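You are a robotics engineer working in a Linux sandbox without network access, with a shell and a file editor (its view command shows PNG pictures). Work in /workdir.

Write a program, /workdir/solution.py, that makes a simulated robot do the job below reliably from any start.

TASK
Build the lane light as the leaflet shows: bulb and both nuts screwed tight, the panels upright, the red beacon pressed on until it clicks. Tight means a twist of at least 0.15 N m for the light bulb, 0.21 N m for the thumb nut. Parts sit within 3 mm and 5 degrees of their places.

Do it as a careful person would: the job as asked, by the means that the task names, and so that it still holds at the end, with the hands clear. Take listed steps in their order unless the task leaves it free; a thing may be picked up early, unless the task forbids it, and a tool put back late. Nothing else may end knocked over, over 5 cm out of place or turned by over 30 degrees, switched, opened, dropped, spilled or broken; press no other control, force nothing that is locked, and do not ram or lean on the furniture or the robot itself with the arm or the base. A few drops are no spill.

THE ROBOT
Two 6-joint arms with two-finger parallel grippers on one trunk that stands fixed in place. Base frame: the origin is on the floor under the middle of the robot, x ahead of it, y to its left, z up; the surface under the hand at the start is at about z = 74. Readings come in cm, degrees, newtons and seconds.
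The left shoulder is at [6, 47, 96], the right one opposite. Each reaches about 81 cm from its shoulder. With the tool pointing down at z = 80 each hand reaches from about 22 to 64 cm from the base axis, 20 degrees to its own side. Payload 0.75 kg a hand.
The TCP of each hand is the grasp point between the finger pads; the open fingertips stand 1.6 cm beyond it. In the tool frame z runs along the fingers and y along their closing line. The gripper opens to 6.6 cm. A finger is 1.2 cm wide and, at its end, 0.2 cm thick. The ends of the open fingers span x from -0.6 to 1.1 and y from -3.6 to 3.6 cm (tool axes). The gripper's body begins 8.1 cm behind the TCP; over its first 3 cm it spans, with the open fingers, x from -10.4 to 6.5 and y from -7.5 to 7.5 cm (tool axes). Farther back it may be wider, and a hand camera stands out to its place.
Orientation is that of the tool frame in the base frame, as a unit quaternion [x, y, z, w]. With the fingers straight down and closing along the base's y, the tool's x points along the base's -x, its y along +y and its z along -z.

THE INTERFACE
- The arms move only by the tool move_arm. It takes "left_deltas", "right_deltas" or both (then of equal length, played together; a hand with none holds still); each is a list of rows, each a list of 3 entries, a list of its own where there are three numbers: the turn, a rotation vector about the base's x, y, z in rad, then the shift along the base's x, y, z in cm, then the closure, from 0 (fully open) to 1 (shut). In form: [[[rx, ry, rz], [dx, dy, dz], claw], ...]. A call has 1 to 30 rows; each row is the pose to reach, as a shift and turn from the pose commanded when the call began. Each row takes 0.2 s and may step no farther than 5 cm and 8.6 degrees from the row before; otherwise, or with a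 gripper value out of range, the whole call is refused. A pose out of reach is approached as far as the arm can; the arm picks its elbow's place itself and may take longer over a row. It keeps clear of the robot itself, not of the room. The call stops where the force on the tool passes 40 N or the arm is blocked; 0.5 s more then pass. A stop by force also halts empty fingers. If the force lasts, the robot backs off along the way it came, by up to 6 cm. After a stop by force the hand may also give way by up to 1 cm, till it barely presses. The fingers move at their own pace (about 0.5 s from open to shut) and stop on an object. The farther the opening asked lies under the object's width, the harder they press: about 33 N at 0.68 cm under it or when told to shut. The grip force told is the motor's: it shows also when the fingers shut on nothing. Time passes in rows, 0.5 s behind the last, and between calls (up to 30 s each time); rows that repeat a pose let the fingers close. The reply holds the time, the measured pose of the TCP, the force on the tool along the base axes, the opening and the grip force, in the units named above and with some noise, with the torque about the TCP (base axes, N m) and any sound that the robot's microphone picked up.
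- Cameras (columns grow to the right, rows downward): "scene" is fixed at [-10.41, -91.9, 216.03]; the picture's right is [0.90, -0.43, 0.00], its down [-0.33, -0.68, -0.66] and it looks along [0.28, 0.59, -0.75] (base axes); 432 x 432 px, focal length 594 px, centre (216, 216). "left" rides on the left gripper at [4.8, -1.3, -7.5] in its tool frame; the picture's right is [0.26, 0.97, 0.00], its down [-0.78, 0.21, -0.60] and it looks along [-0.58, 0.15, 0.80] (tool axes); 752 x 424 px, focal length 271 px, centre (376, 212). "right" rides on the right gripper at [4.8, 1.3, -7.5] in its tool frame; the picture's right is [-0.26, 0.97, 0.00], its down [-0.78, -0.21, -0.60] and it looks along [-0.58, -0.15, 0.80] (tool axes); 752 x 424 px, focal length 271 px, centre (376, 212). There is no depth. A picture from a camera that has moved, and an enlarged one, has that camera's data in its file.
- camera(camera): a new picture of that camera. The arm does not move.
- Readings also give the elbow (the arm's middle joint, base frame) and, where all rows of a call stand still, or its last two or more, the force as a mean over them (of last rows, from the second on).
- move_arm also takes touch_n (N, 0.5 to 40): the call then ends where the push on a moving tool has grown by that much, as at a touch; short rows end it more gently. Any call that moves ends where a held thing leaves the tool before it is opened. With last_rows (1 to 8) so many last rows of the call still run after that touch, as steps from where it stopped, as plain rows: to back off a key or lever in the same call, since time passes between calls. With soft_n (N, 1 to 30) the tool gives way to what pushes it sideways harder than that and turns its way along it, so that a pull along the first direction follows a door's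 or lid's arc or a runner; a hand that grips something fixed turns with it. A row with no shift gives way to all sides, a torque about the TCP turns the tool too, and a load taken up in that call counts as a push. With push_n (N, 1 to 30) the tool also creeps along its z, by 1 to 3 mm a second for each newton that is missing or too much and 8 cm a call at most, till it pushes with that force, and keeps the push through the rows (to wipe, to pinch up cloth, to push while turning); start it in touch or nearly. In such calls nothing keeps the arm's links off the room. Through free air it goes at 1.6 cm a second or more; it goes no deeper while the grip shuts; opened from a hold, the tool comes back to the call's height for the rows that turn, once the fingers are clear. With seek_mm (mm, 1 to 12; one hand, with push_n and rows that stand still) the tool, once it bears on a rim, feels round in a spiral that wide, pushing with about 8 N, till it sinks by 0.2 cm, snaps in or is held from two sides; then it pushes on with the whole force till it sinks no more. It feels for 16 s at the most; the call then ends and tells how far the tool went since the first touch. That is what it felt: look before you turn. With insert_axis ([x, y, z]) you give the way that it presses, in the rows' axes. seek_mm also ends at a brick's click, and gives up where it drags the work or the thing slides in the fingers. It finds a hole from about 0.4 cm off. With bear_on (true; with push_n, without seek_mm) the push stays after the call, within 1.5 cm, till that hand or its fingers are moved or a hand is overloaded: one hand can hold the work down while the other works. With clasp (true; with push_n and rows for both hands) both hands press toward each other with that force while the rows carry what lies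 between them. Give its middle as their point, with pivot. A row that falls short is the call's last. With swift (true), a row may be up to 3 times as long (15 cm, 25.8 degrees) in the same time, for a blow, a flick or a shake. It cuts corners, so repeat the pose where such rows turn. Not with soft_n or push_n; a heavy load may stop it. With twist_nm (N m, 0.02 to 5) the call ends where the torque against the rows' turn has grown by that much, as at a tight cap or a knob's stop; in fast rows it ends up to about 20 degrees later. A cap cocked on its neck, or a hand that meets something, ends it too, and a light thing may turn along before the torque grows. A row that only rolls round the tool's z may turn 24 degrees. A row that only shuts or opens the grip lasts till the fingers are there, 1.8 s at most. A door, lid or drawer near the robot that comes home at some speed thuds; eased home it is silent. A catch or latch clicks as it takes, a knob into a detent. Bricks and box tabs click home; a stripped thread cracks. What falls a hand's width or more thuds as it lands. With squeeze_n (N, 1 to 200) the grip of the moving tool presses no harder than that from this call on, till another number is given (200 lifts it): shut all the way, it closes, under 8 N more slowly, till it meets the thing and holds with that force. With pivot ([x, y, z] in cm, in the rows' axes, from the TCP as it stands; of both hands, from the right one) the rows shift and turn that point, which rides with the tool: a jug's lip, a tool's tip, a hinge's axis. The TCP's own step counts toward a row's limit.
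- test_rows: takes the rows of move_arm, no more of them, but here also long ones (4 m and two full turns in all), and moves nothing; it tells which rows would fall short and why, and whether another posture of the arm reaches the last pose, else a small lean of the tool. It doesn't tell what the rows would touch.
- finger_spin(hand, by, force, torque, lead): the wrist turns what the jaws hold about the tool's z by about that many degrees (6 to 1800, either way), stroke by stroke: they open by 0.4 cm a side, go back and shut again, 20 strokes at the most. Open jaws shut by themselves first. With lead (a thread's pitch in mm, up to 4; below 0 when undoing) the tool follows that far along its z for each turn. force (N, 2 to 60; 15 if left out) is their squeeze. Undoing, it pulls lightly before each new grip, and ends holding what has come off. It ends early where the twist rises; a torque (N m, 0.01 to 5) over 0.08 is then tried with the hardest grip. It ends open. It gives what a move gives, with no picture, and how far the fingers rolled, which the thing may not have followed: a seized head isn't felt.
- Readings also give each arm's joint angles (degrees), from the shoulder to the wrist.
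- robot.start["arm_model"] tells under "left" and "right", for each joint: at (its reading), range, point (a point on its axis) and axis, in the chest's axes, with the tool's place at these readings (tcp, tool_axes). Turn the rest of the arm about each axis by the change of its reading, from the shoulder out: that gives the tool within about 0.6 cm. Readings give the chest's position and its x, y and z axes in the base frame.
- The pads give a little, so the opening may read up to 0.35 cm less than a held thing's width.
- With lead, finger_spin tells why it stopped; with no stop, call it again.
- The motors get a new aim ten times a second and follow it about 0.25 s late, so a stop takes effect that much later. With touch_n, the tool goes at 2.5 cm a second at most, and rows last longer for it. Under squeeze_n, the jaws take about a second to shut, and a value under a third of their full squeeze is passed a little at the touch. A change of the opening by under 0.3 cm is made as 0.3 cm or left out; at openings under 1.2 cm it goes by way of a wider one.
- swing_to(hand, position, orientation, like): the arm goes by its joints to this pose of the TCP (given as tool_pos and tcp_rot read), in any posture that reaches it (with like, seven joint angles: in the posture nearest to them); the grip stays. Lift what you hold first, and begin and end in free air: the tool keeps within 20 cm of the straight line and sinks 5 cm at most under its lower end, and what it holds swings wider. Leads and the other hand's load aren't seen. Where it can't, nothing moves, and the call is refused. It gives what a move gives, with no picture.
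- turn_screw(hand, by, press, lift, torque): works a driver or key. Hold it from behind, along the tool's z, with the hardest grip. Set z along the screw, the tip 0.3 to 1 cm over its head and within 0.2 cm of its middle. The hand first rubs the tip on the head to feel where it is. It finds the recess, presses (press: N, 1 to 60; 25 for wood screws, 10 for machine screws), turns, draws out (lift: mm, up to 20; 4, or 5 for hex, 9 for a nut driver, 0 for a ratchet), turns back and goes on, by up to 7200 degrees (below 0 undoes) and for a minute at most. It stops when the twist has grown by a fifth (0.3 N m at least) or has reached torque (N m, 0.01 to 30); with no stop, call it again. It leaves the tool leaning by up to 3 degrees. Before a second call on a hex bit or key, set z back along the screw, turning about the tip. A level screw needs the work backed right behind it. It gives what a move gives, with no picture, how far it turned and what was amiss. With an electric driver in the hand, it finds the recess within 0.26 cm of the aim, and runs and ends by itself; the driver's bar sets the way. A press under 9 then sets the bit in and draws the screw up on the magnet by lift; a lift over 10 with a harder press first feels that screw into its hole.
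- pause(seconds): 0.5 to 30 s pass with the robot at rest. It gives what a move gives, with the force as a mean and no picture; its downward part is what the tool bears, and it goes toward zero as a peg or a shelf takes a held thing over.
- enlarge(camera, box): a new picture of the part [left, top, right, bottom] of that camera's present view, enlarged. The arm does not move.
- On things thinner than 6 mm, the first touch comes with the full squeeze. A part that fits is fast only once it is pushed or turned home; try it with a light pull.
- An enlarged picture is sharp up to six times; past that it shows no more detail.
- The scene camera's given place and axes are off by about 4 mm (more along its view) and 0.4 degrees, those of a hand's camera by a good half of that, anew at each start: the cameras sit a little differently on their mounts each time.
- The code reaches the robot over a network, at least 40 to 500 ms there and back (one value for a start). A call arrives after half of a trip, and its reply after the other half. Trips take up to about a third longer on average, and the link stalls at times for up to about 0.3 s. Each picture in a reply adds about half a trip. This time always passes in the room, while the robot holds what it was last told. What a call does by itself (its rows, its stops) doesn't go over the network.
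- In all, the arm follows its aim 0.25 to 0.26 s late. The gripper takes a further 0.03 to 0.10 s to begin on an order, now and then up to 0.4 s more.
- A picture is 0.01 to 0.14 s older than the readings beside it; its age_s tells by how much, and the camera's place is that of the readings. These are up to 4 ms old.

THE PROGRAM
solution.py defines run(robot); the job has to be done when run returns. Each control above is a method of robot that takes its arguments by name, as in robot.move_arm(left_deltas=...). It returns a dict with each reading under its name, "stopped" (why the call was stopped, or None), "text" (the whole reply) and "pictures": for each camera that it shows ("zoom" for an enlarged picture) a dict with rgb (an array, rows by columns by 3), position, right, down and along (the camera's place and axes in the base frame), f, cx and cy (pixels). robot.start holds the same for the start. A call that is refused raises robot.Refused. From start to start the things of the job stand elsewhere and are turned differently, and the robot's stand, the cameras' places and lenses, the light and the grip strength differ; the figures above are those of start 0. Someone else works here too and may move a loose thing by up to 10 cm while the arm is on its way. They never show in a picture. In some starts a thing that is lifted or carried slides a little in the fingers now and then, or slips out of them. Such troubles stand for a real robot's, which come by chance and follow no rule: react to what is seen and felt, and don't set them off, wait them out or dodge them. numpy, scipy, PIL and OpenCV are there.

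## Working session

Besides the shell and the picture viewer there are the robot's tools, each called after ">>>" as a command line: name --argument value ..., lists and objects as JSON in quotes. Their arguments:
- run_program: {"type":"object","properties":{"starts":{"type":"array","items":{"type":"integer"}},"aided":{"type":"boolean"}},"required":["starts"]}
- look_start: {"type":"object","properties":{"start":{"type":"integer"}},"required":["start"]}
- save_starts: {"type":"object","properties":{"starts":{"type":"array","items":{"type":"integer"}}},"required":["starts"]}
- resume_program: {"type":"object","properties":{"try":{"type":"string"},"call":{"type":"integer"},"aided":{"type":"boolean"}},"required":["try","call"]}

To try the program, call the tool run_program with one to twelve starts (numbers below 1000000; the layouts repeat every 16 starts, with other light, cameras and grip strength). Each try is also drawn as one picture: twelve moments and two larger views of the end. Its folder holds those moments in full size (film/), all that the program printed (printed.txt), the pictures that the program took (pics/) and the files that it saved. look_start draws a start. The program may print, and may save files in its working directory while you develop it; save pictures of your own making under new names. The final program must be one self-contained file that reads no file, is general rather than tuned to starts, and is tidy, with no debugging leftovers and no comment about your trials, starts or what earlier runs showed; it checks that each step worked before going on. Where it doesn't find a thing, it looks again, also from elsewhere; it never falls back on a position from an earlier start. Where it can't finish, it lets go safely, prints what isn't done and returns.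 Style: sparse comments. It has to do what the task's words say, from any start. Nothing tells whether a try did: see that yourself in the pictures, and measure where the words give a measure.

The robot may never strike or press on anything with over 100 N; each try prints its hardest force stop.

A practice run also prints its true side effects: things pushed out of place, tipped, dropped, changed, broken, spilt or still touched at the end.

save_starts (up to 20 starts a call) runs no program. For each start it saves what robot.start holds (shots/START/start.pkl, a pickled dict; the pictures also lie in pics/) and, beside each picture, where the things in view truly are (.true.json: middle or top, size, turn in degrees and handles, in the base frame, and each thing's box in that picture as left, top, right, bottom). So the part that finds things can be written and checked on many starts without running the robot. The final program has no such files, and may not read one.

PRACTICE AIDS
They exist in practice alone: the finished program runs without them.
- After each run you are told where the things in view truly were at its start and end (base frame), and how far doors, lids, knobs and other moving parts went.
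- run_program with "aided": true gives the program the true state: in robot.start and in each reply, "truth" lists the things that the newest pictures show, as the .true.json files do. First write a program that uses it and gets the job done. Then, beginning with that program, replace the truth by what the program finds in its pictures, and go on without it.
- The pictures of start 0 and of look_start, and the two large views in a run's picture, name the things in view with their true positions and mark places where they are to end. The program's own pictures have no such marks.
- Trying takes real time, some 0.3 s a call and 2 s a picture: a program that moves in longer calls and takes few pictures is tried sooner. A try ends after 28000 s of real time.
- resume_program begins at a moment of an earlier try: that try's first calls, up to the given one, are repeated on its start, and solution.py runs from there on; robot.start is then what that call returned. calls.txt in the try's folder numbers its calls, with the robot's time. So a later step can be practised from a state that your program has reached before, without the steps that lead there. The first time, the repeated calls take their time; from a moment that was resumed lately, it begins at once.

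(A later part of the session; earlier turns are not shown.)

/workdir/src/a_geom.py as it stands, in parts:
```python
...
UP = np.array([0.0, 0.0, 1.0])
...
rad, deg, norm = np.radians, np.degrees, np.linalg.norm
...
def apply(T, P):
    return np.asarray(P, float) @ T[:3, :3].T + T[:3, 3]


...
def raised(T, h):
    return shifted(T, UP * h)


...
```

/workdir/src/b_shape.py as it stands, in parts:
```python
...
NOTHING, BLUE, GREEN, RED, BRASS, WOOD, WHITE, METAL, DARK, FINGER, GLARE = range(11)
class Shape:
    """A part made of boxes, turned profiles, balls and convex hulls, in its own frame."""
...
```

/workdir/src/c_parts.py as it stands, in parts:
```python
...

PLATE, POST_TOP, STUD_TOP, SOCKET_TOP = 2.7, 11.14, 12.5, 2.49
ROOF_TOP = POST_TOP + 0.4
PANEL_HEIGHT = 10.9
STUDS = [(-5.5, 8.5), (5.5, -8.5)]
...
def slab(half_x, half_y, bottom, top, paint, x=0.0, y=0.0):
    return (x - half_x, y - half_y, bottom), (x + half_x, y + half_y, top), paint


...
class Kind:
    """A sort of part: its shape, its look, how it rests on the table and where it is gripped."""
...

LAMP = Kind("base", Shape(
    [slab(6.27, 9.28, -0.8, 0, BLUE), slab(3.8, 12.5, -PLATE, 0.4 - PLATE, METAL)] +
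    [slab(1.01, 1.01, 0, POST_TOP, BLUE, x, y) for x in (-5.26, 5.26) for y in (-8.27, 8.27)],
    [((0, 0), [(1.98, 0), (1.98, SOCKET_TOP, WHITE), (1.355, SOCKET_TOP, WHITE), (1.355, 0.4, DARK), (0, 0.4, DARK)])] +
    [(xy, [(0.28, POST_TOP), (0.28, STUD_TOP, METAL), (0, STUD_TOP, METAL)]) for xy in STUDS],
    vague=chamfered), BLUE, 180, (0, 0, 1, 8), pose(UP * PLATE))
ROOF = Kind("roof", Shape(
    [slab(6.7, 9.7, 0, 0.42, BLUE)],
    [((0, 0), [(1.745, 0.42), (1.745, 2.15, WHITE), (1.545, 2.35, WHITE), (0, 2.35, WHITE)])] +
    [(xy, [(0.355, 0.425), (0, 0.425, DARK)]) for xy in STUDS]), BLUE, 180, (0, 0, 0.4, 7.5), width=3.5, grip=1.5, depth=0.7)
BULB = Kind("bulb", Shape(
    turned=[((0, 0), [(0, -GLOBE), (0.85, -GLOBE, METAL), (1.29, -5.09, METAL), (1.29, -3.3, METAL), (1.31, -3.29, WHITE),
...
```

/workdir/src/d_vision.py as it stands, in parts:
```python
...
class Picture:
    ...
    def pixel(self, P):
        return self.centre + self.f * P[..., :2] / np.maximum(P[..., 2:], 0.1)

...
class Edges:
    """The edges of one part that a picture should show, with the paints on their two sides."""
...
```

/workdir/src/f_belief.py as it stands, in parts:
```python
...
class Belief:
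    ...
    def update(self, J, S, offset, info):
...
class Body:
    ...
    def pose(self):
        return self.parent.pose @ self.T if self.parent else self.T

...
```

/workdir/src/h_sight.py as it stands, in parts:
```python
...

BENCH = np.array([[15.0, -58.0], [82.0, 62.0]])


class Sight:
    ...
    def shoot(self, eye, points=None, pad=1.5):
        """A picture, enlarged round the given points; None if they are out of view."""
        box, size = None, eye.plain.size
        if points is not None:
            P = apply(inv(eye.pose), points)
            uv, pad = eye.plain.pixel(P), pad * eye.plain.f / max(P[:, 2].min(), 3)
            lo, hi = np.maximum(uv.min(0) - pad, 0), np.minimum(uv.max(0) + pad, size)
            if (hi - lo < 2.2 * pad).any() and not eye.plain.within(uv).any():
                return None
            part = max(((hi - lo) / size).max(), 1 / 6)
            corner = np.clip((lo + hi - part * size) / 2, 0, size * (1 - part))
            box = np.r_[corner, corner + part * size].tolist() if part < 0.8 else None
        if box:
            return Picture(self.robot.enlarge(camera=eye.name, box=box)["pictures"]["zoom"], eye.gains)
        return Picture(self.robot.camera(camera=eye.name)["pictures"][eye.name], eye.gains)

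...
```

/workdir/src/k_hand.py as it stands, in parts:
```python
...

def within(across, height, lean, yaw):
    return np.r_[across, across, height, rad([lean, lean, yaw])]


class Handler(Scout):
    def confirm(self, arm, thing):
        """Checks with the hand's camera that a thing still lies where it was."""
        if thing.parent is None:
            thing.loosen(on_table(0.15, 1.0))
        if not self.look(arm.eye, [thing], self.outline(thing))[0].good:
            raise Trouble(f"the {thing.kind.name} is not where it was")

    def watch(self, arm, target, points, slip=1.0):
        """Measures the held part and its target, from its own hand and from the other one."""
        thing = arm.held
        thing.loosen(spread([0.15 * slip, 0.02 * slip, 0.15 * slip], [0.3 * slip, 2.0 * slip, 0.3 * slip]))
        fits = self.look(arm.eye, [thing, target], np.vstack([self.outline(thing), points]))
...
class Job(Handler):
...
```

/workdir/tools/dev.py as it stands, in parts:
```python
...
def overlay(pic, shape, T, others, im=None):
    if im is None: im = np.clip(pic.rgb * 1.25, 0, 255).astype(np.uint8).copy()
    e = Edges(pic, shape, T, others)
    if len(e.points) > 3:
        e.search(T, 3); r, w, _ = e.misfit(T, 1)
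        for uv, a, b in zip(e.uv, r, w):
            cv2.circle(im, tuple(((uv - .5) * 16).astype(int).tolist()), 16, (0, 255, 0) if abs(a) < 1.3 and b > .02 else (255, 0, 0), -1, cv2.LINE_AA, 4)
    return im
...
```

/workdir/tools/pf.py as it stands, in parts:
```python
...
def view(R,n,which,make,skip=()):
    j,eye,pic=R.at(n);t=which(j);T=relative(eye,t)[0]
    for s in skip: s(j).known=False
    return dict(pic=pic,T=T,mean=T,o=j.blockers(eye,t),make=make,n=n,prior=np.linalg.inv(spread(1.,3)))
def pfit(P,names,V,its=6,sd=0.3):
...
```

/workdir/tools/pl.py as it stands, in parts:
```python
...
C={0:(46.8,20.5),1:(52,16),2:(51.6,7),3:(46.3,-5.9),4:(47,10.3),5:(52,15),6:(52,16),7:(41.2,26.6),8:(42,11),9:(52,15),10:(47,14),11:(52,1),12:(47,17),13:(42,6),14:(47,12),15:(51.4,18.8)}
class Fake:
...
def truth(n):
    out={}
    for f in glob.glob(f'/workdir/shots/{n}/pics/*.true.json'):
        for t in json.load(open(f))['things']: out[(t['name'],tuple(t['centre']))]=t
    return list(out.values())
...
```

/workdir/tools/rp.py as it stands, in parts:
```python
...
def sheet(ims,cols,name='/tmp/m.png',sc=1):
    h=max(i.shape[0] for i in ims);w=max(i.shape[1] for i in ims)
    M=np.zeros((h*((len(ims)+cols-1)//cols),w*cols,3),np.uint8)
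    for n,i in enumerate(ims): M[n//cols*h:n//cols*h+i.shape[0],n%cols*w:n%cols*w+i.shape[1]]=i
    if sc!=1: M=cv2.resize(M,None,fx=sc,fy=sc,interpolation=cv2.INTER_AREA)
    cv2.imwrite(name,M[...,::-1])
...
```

View /tmp/m.png

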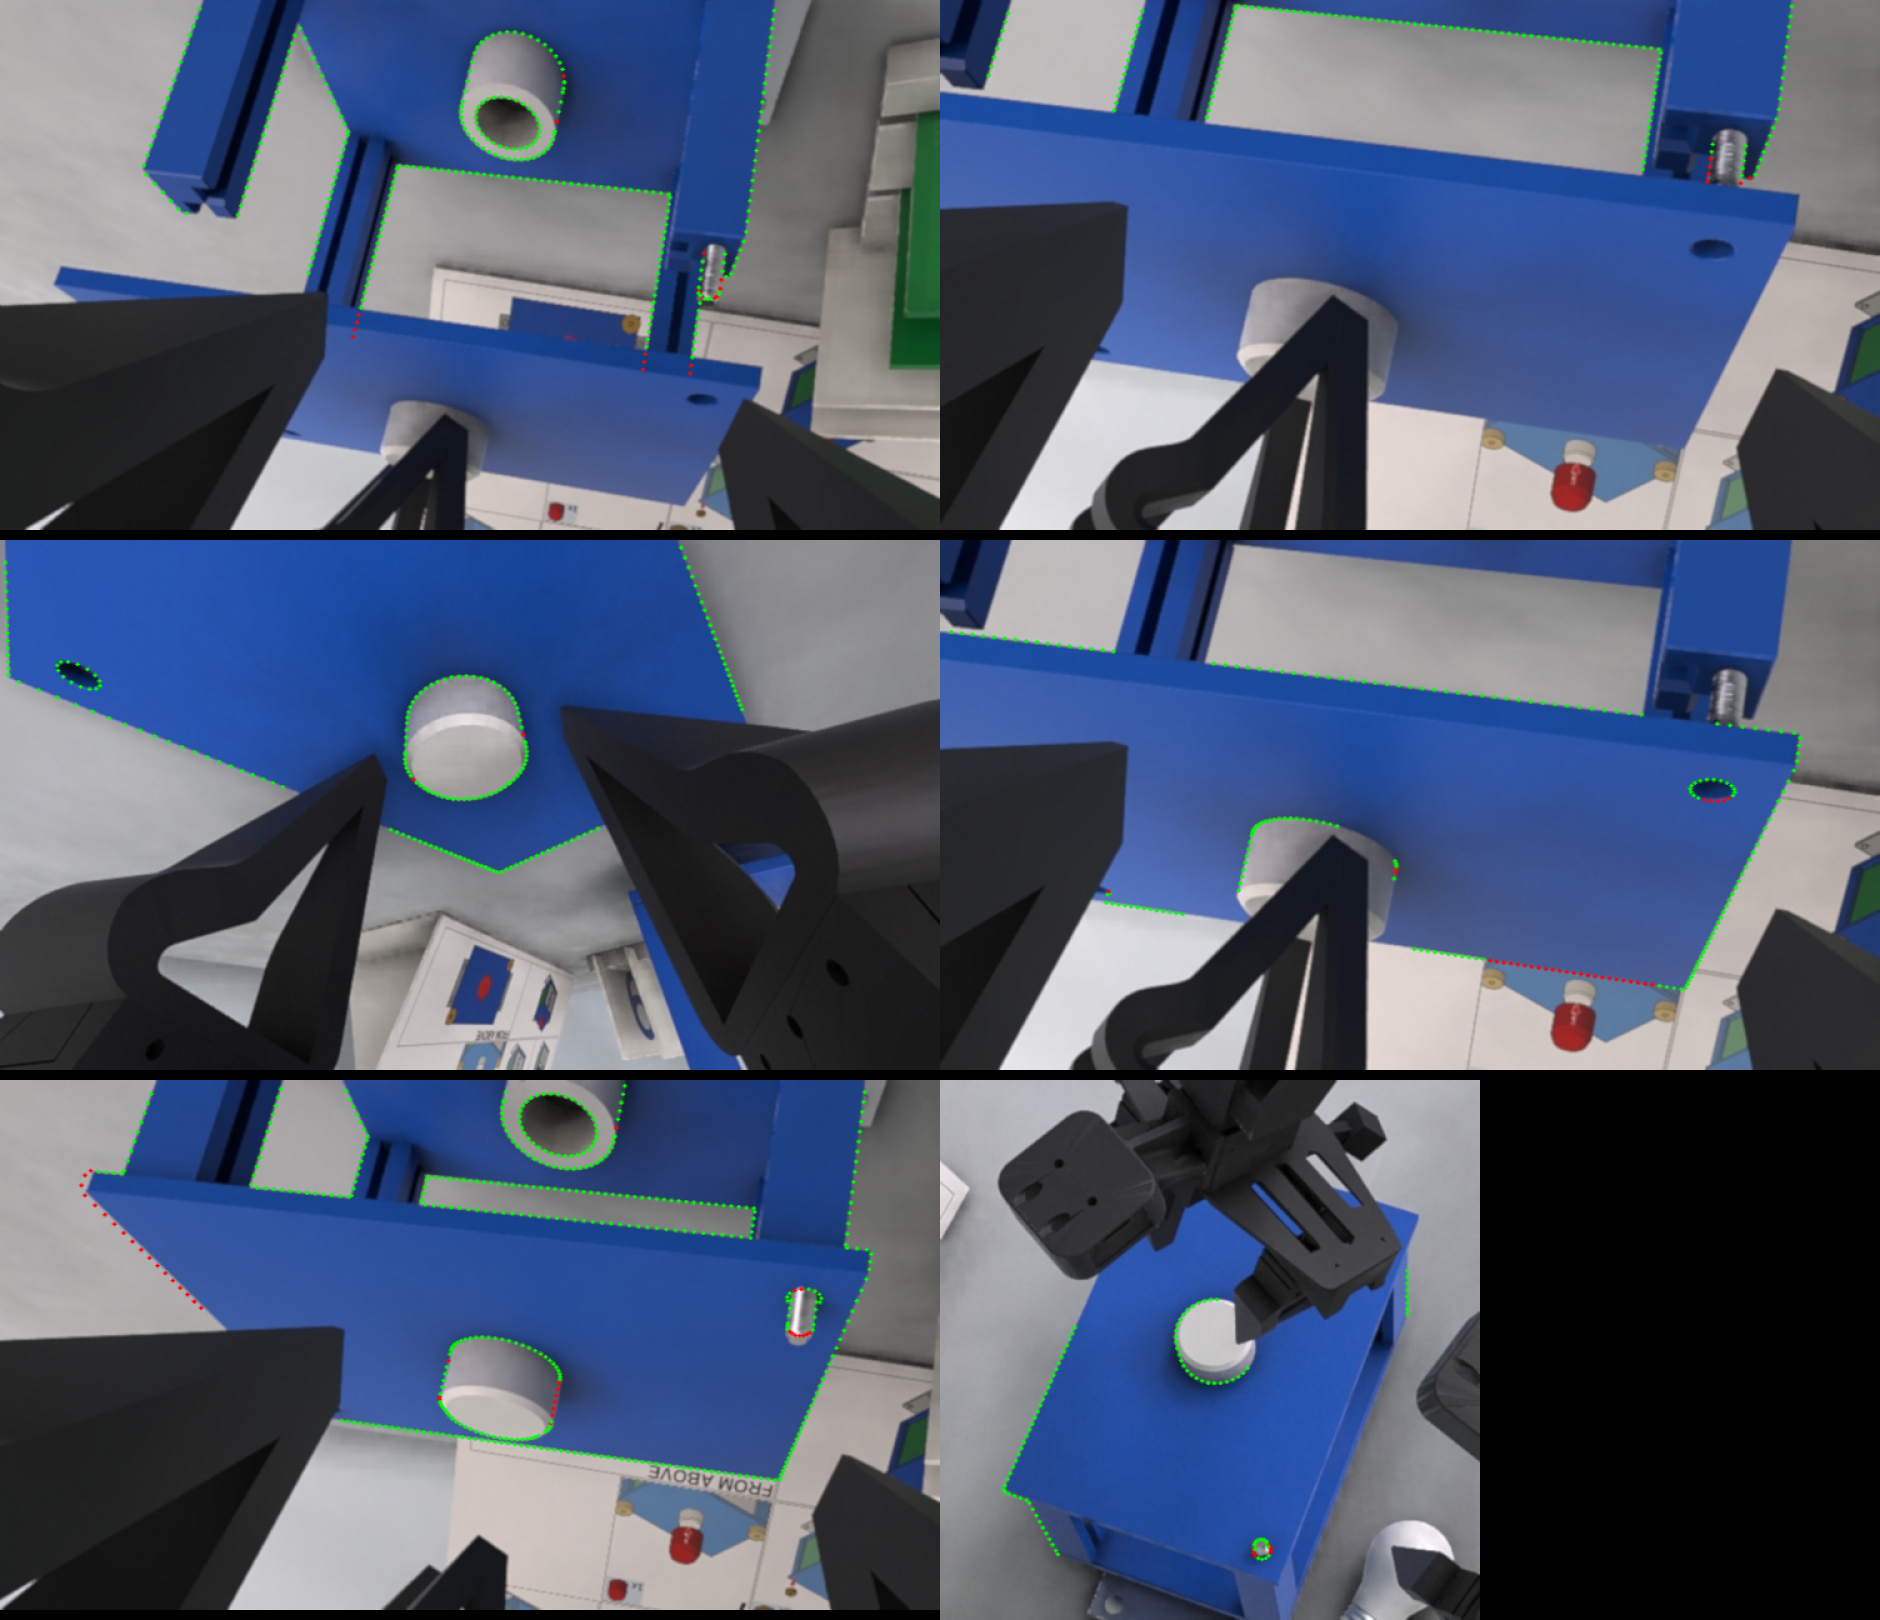

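```bash
cd /workdir; cat > /tmp/f2.py <<'E'
exec(open('/tmp/f1.py').read().split('V=[]')[0])
P.update(px=6.2,py=9.2,post=11.,w=2.,t=.6,kr=1.79,kh=2.4,hr=.4,sr=.3,stud=12.75,seat=11.,sock=2.46)
V=[]
R=Run('019/13')
for n in (25,28,45,47,51): V.append(view(R,n,lambda j:j.lamp,lamp))
for n in (93,94): V.append(view(R,n,lambda j:j.lamp,both,[lambda j:j.roof]))
R=Run('016/13')
ns=[n for n in R.files if n in R.states and R.calls[n][2]['camera']!='scene' and R.calls[n][1]=='enlarge'][::4]
for n in ns:
    v=view(R,n,lambda j:j.lamp,lamp)
    if len(Edges(v['pic'],LAMP.shape,v['T'],v['o']).points)>90: V.append(v)
P=pfit(P,['stud','sock','sock_r','sr','sx','sy','pt','w','px'],V,8)
ims=[]
for v in V[:12]:
  for s in(-1,1):
    uv=v['pic'].pixel(apply(v['T'],(s*5.5,-s*8.5,12.3)))
    if v['pic'].within(uv,30):
        im=overlay(v['pic'],v['make'](P),v['T'],v['o']);x,y=uv.astype(int);ims.append(cv2.resize(im[y-30:y+30,x-30:x+30],None,fx=4,fy=4,interpolation=cv2.INTER_CUBIC))
sheet(ims,7)
E
python3 /tmp/f2.py
```

```text
{'stud': (12.675, 0.013), 'sock': (2.446, 0.009), 'sock_r': (1.97, 0.007), 'sr': (0.296, 0.004), 'sx': (5.487, 0.011), 'sy': (8.494, 0.005), 'pt': (0.8, 0.3), 'w': (2.011, 0.003), 'px': (6.197, 0.005)} rms 0.266 [0.95 0.98 0.96 0.97 0.96 0.86 0.9  1.   0.95 0.83 0.8 ]
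```

View /tmp/m.png

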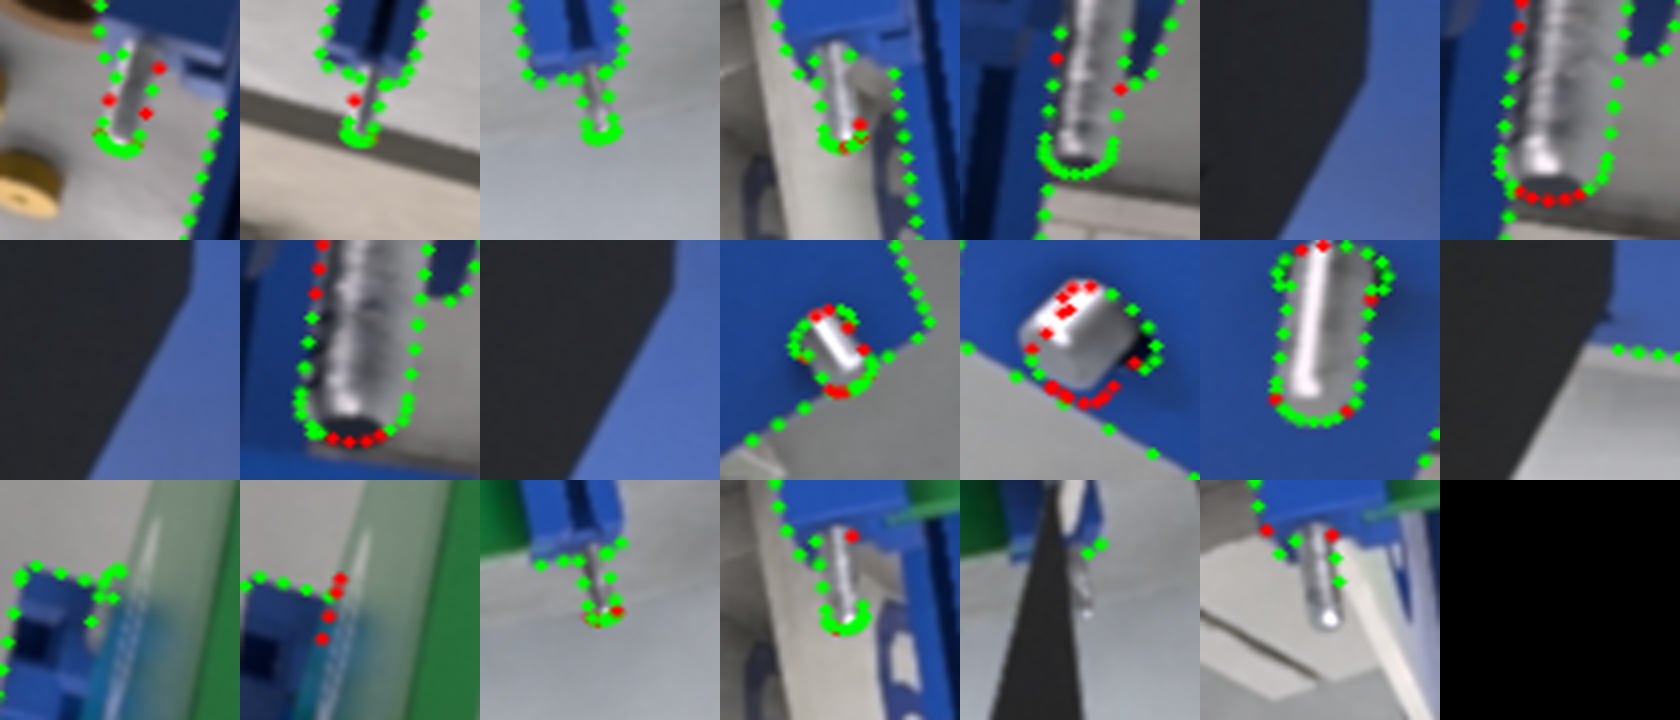

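```bash
cd /workdir; cp -r src old/src_ctx4 2>/dev/null; python3 - <<'E'
import re
s=open('src/c_parts.py').read()
s=s.replace("""PLATE, POST_TOP, STUD_TOP, SOCKET_TOP = 2.7, 11.14, 12.5, 2.49
ROOF_TOP = POST_TOP + 0.4""","""PLATE, POST_TOP, STUD_TOP, SOCKET_TOP = 3.0, 11.0, 12.65, 2.45
ROOF_TOP, KNOB_TOP = POST_TOP + 0.6, POST_TOP + 2.4""")
a=s.index('LAMP = Kind');b=s.index('BULB = Kind')
s=s[:a]+'''LAMP = Kind("base", Shape(
    [slab(6.2, 9.2, -0.8, 0, BLUE), slab(3.8, 12.5, -PLATE, 0.4 - PLATE, METAL)] +
    [slab(1.0, 1.0, 0, POST_TOP, BLUE, x, y) for x in (-5.2, 5.2) for y in (-8.2, 8.2)],
    [((0, 0), [(1.97, 0), (1.97, SOCKET_TOP, WHITE), (1.345, SOCKET_TOP, WHITE), (1.345, 0.4, DARK), (0, 0.4, DARK)])] +
    [(xy, [(0.3, POST_TOP), (0.3, STUD_TOP - 0.1, METAL), (0.2, STUD_TOP, METAL), (0, STUD_TOP, METAL)]) for xy in STUDS],
    vague=chamfered), BLUE, 180, (0, 0, 1, 8), pose(UP * PLATE))
ROOF = Kind("roof", Shape(
    [slab(6.7, 9.7, 0, 0.6, BLUE)],
    [((0, 0), [(1.785, 0.6), (1.785, 2.2, WHITE), (1.585, 2.4, WHITE), (0, 2.4, WHITE)])] +
    [(xy, [(0.395, 0.605), (0, 0.605, DARK)]) for xy in STUDS]), BLUE, 180, (0, 0, 0.5, 7.5), width=3.55, grip=1.65, depth=0.65)
'''+s[b:]
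s+='''

def within(across, height, lean, yaw):
    return np.r_[across, across, height, rad([lean, lean, yaw])]


class Seat:
    """A place for a part on a target (or on the table). The part enters `mouth` above its home, and rests `rest` above it."""

    def __init__(self, target, home, mouth=0.0, rest=0.0, tip=((0, 0, 0),), tolerance=within(0.3, 0.3, 2, 3)):
        self.target, self.home, self.mouth, self.rest = target, home, mouth, rest
        self.tip, self.tolerance = np.array(tip, float), tolerance

    def at(self, height=0.0):
        return raised(self.target.pose @ self.home if self.target else self.home, height)
'''
open('src/c_parts.py','w').write(s)
s=open('src/h_sight.py').read()
s=s.replace("part = max(((hi - lo) / size).max(), 1 / 6)","part = max(((hi - lo) / size).max(), 1 / 6, eye.plain.f / (FINEST * max(P[:, 2].mean(), 3)))")
s=s.replace("BENCH = np.array([[15.0, -58.0], [82.0, 62.0]])","BENCH = np.array([[15.0, -58.0], [82.0, 62.0]])\nFINEST = 27  # pixels per cm")
open('src/h_sight.py','w').write(s)
E
grep -h -o '"name": "leaflet"[^}]*' shots/*/pics/*.true.json | head -20; python3 - <<'E'
import sys;sys.path.insert(0,'/workdir/tools')
from pl import *
j=Job(Fake(0));print(j.arms[0].chain.limits)
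for n in range(16):
    print(n,C[n],[(t['centre'],t['size'],t['yaw'],t['tilt']) for t in truth(n) if t['name']=='leaflet'])
E
```

```text
"name": "leaflet", "centre": [74.5, 3.1, 87.3], "size": [42.0, 19.3, 26.5], "yaw": -99.0, "tilt": 0, "foot_top_z": [74.0, 100.5], "box": [69, 200, 283, 407]
"name": "leaflet", "centre": [74.5, 3.1, 87.3], "size": [42.0, 19.3, 26.5], "yaw": -99.0, "tilt": 0, "foot_top_z": [74.0, 100.5], "box": [345, 240, 629, 424]
"name": "leaflet", "centre": [74.5, 3.1, 87.3], "size": [42.0, 19.3, 26.5], "yaw": -99.0, "tilt": 0, "foot_top_z": [74.0, 100.5], "box": [242, 115, 367, 266]
[[-175.  175.]
 [-104.   70.]
 [   2.  178.]
 [-175.  175.]
 [-105.  126.]
 [-175.  175.]]
0 (46.8, 20.5) []
1 (52, 16) []
2 (51.6, 7) []
3 (46.3, -5.9) []
4 (47, 10.3) []
5 (52, 15) []
6 (52, 16) []
7 (41.2, 26.6) []
8 (42, 11) []
9 (52, 15) []
10 (47, 14) []
11 (52, 1) []
12 (47, 17) [([74.5, 3.1, 87.3], [42.0, 19.3, 26.5], -99.0, 0)]
13 (42, 6) []
14 (47, 12) []
15 (51.4, 18.8) []
```

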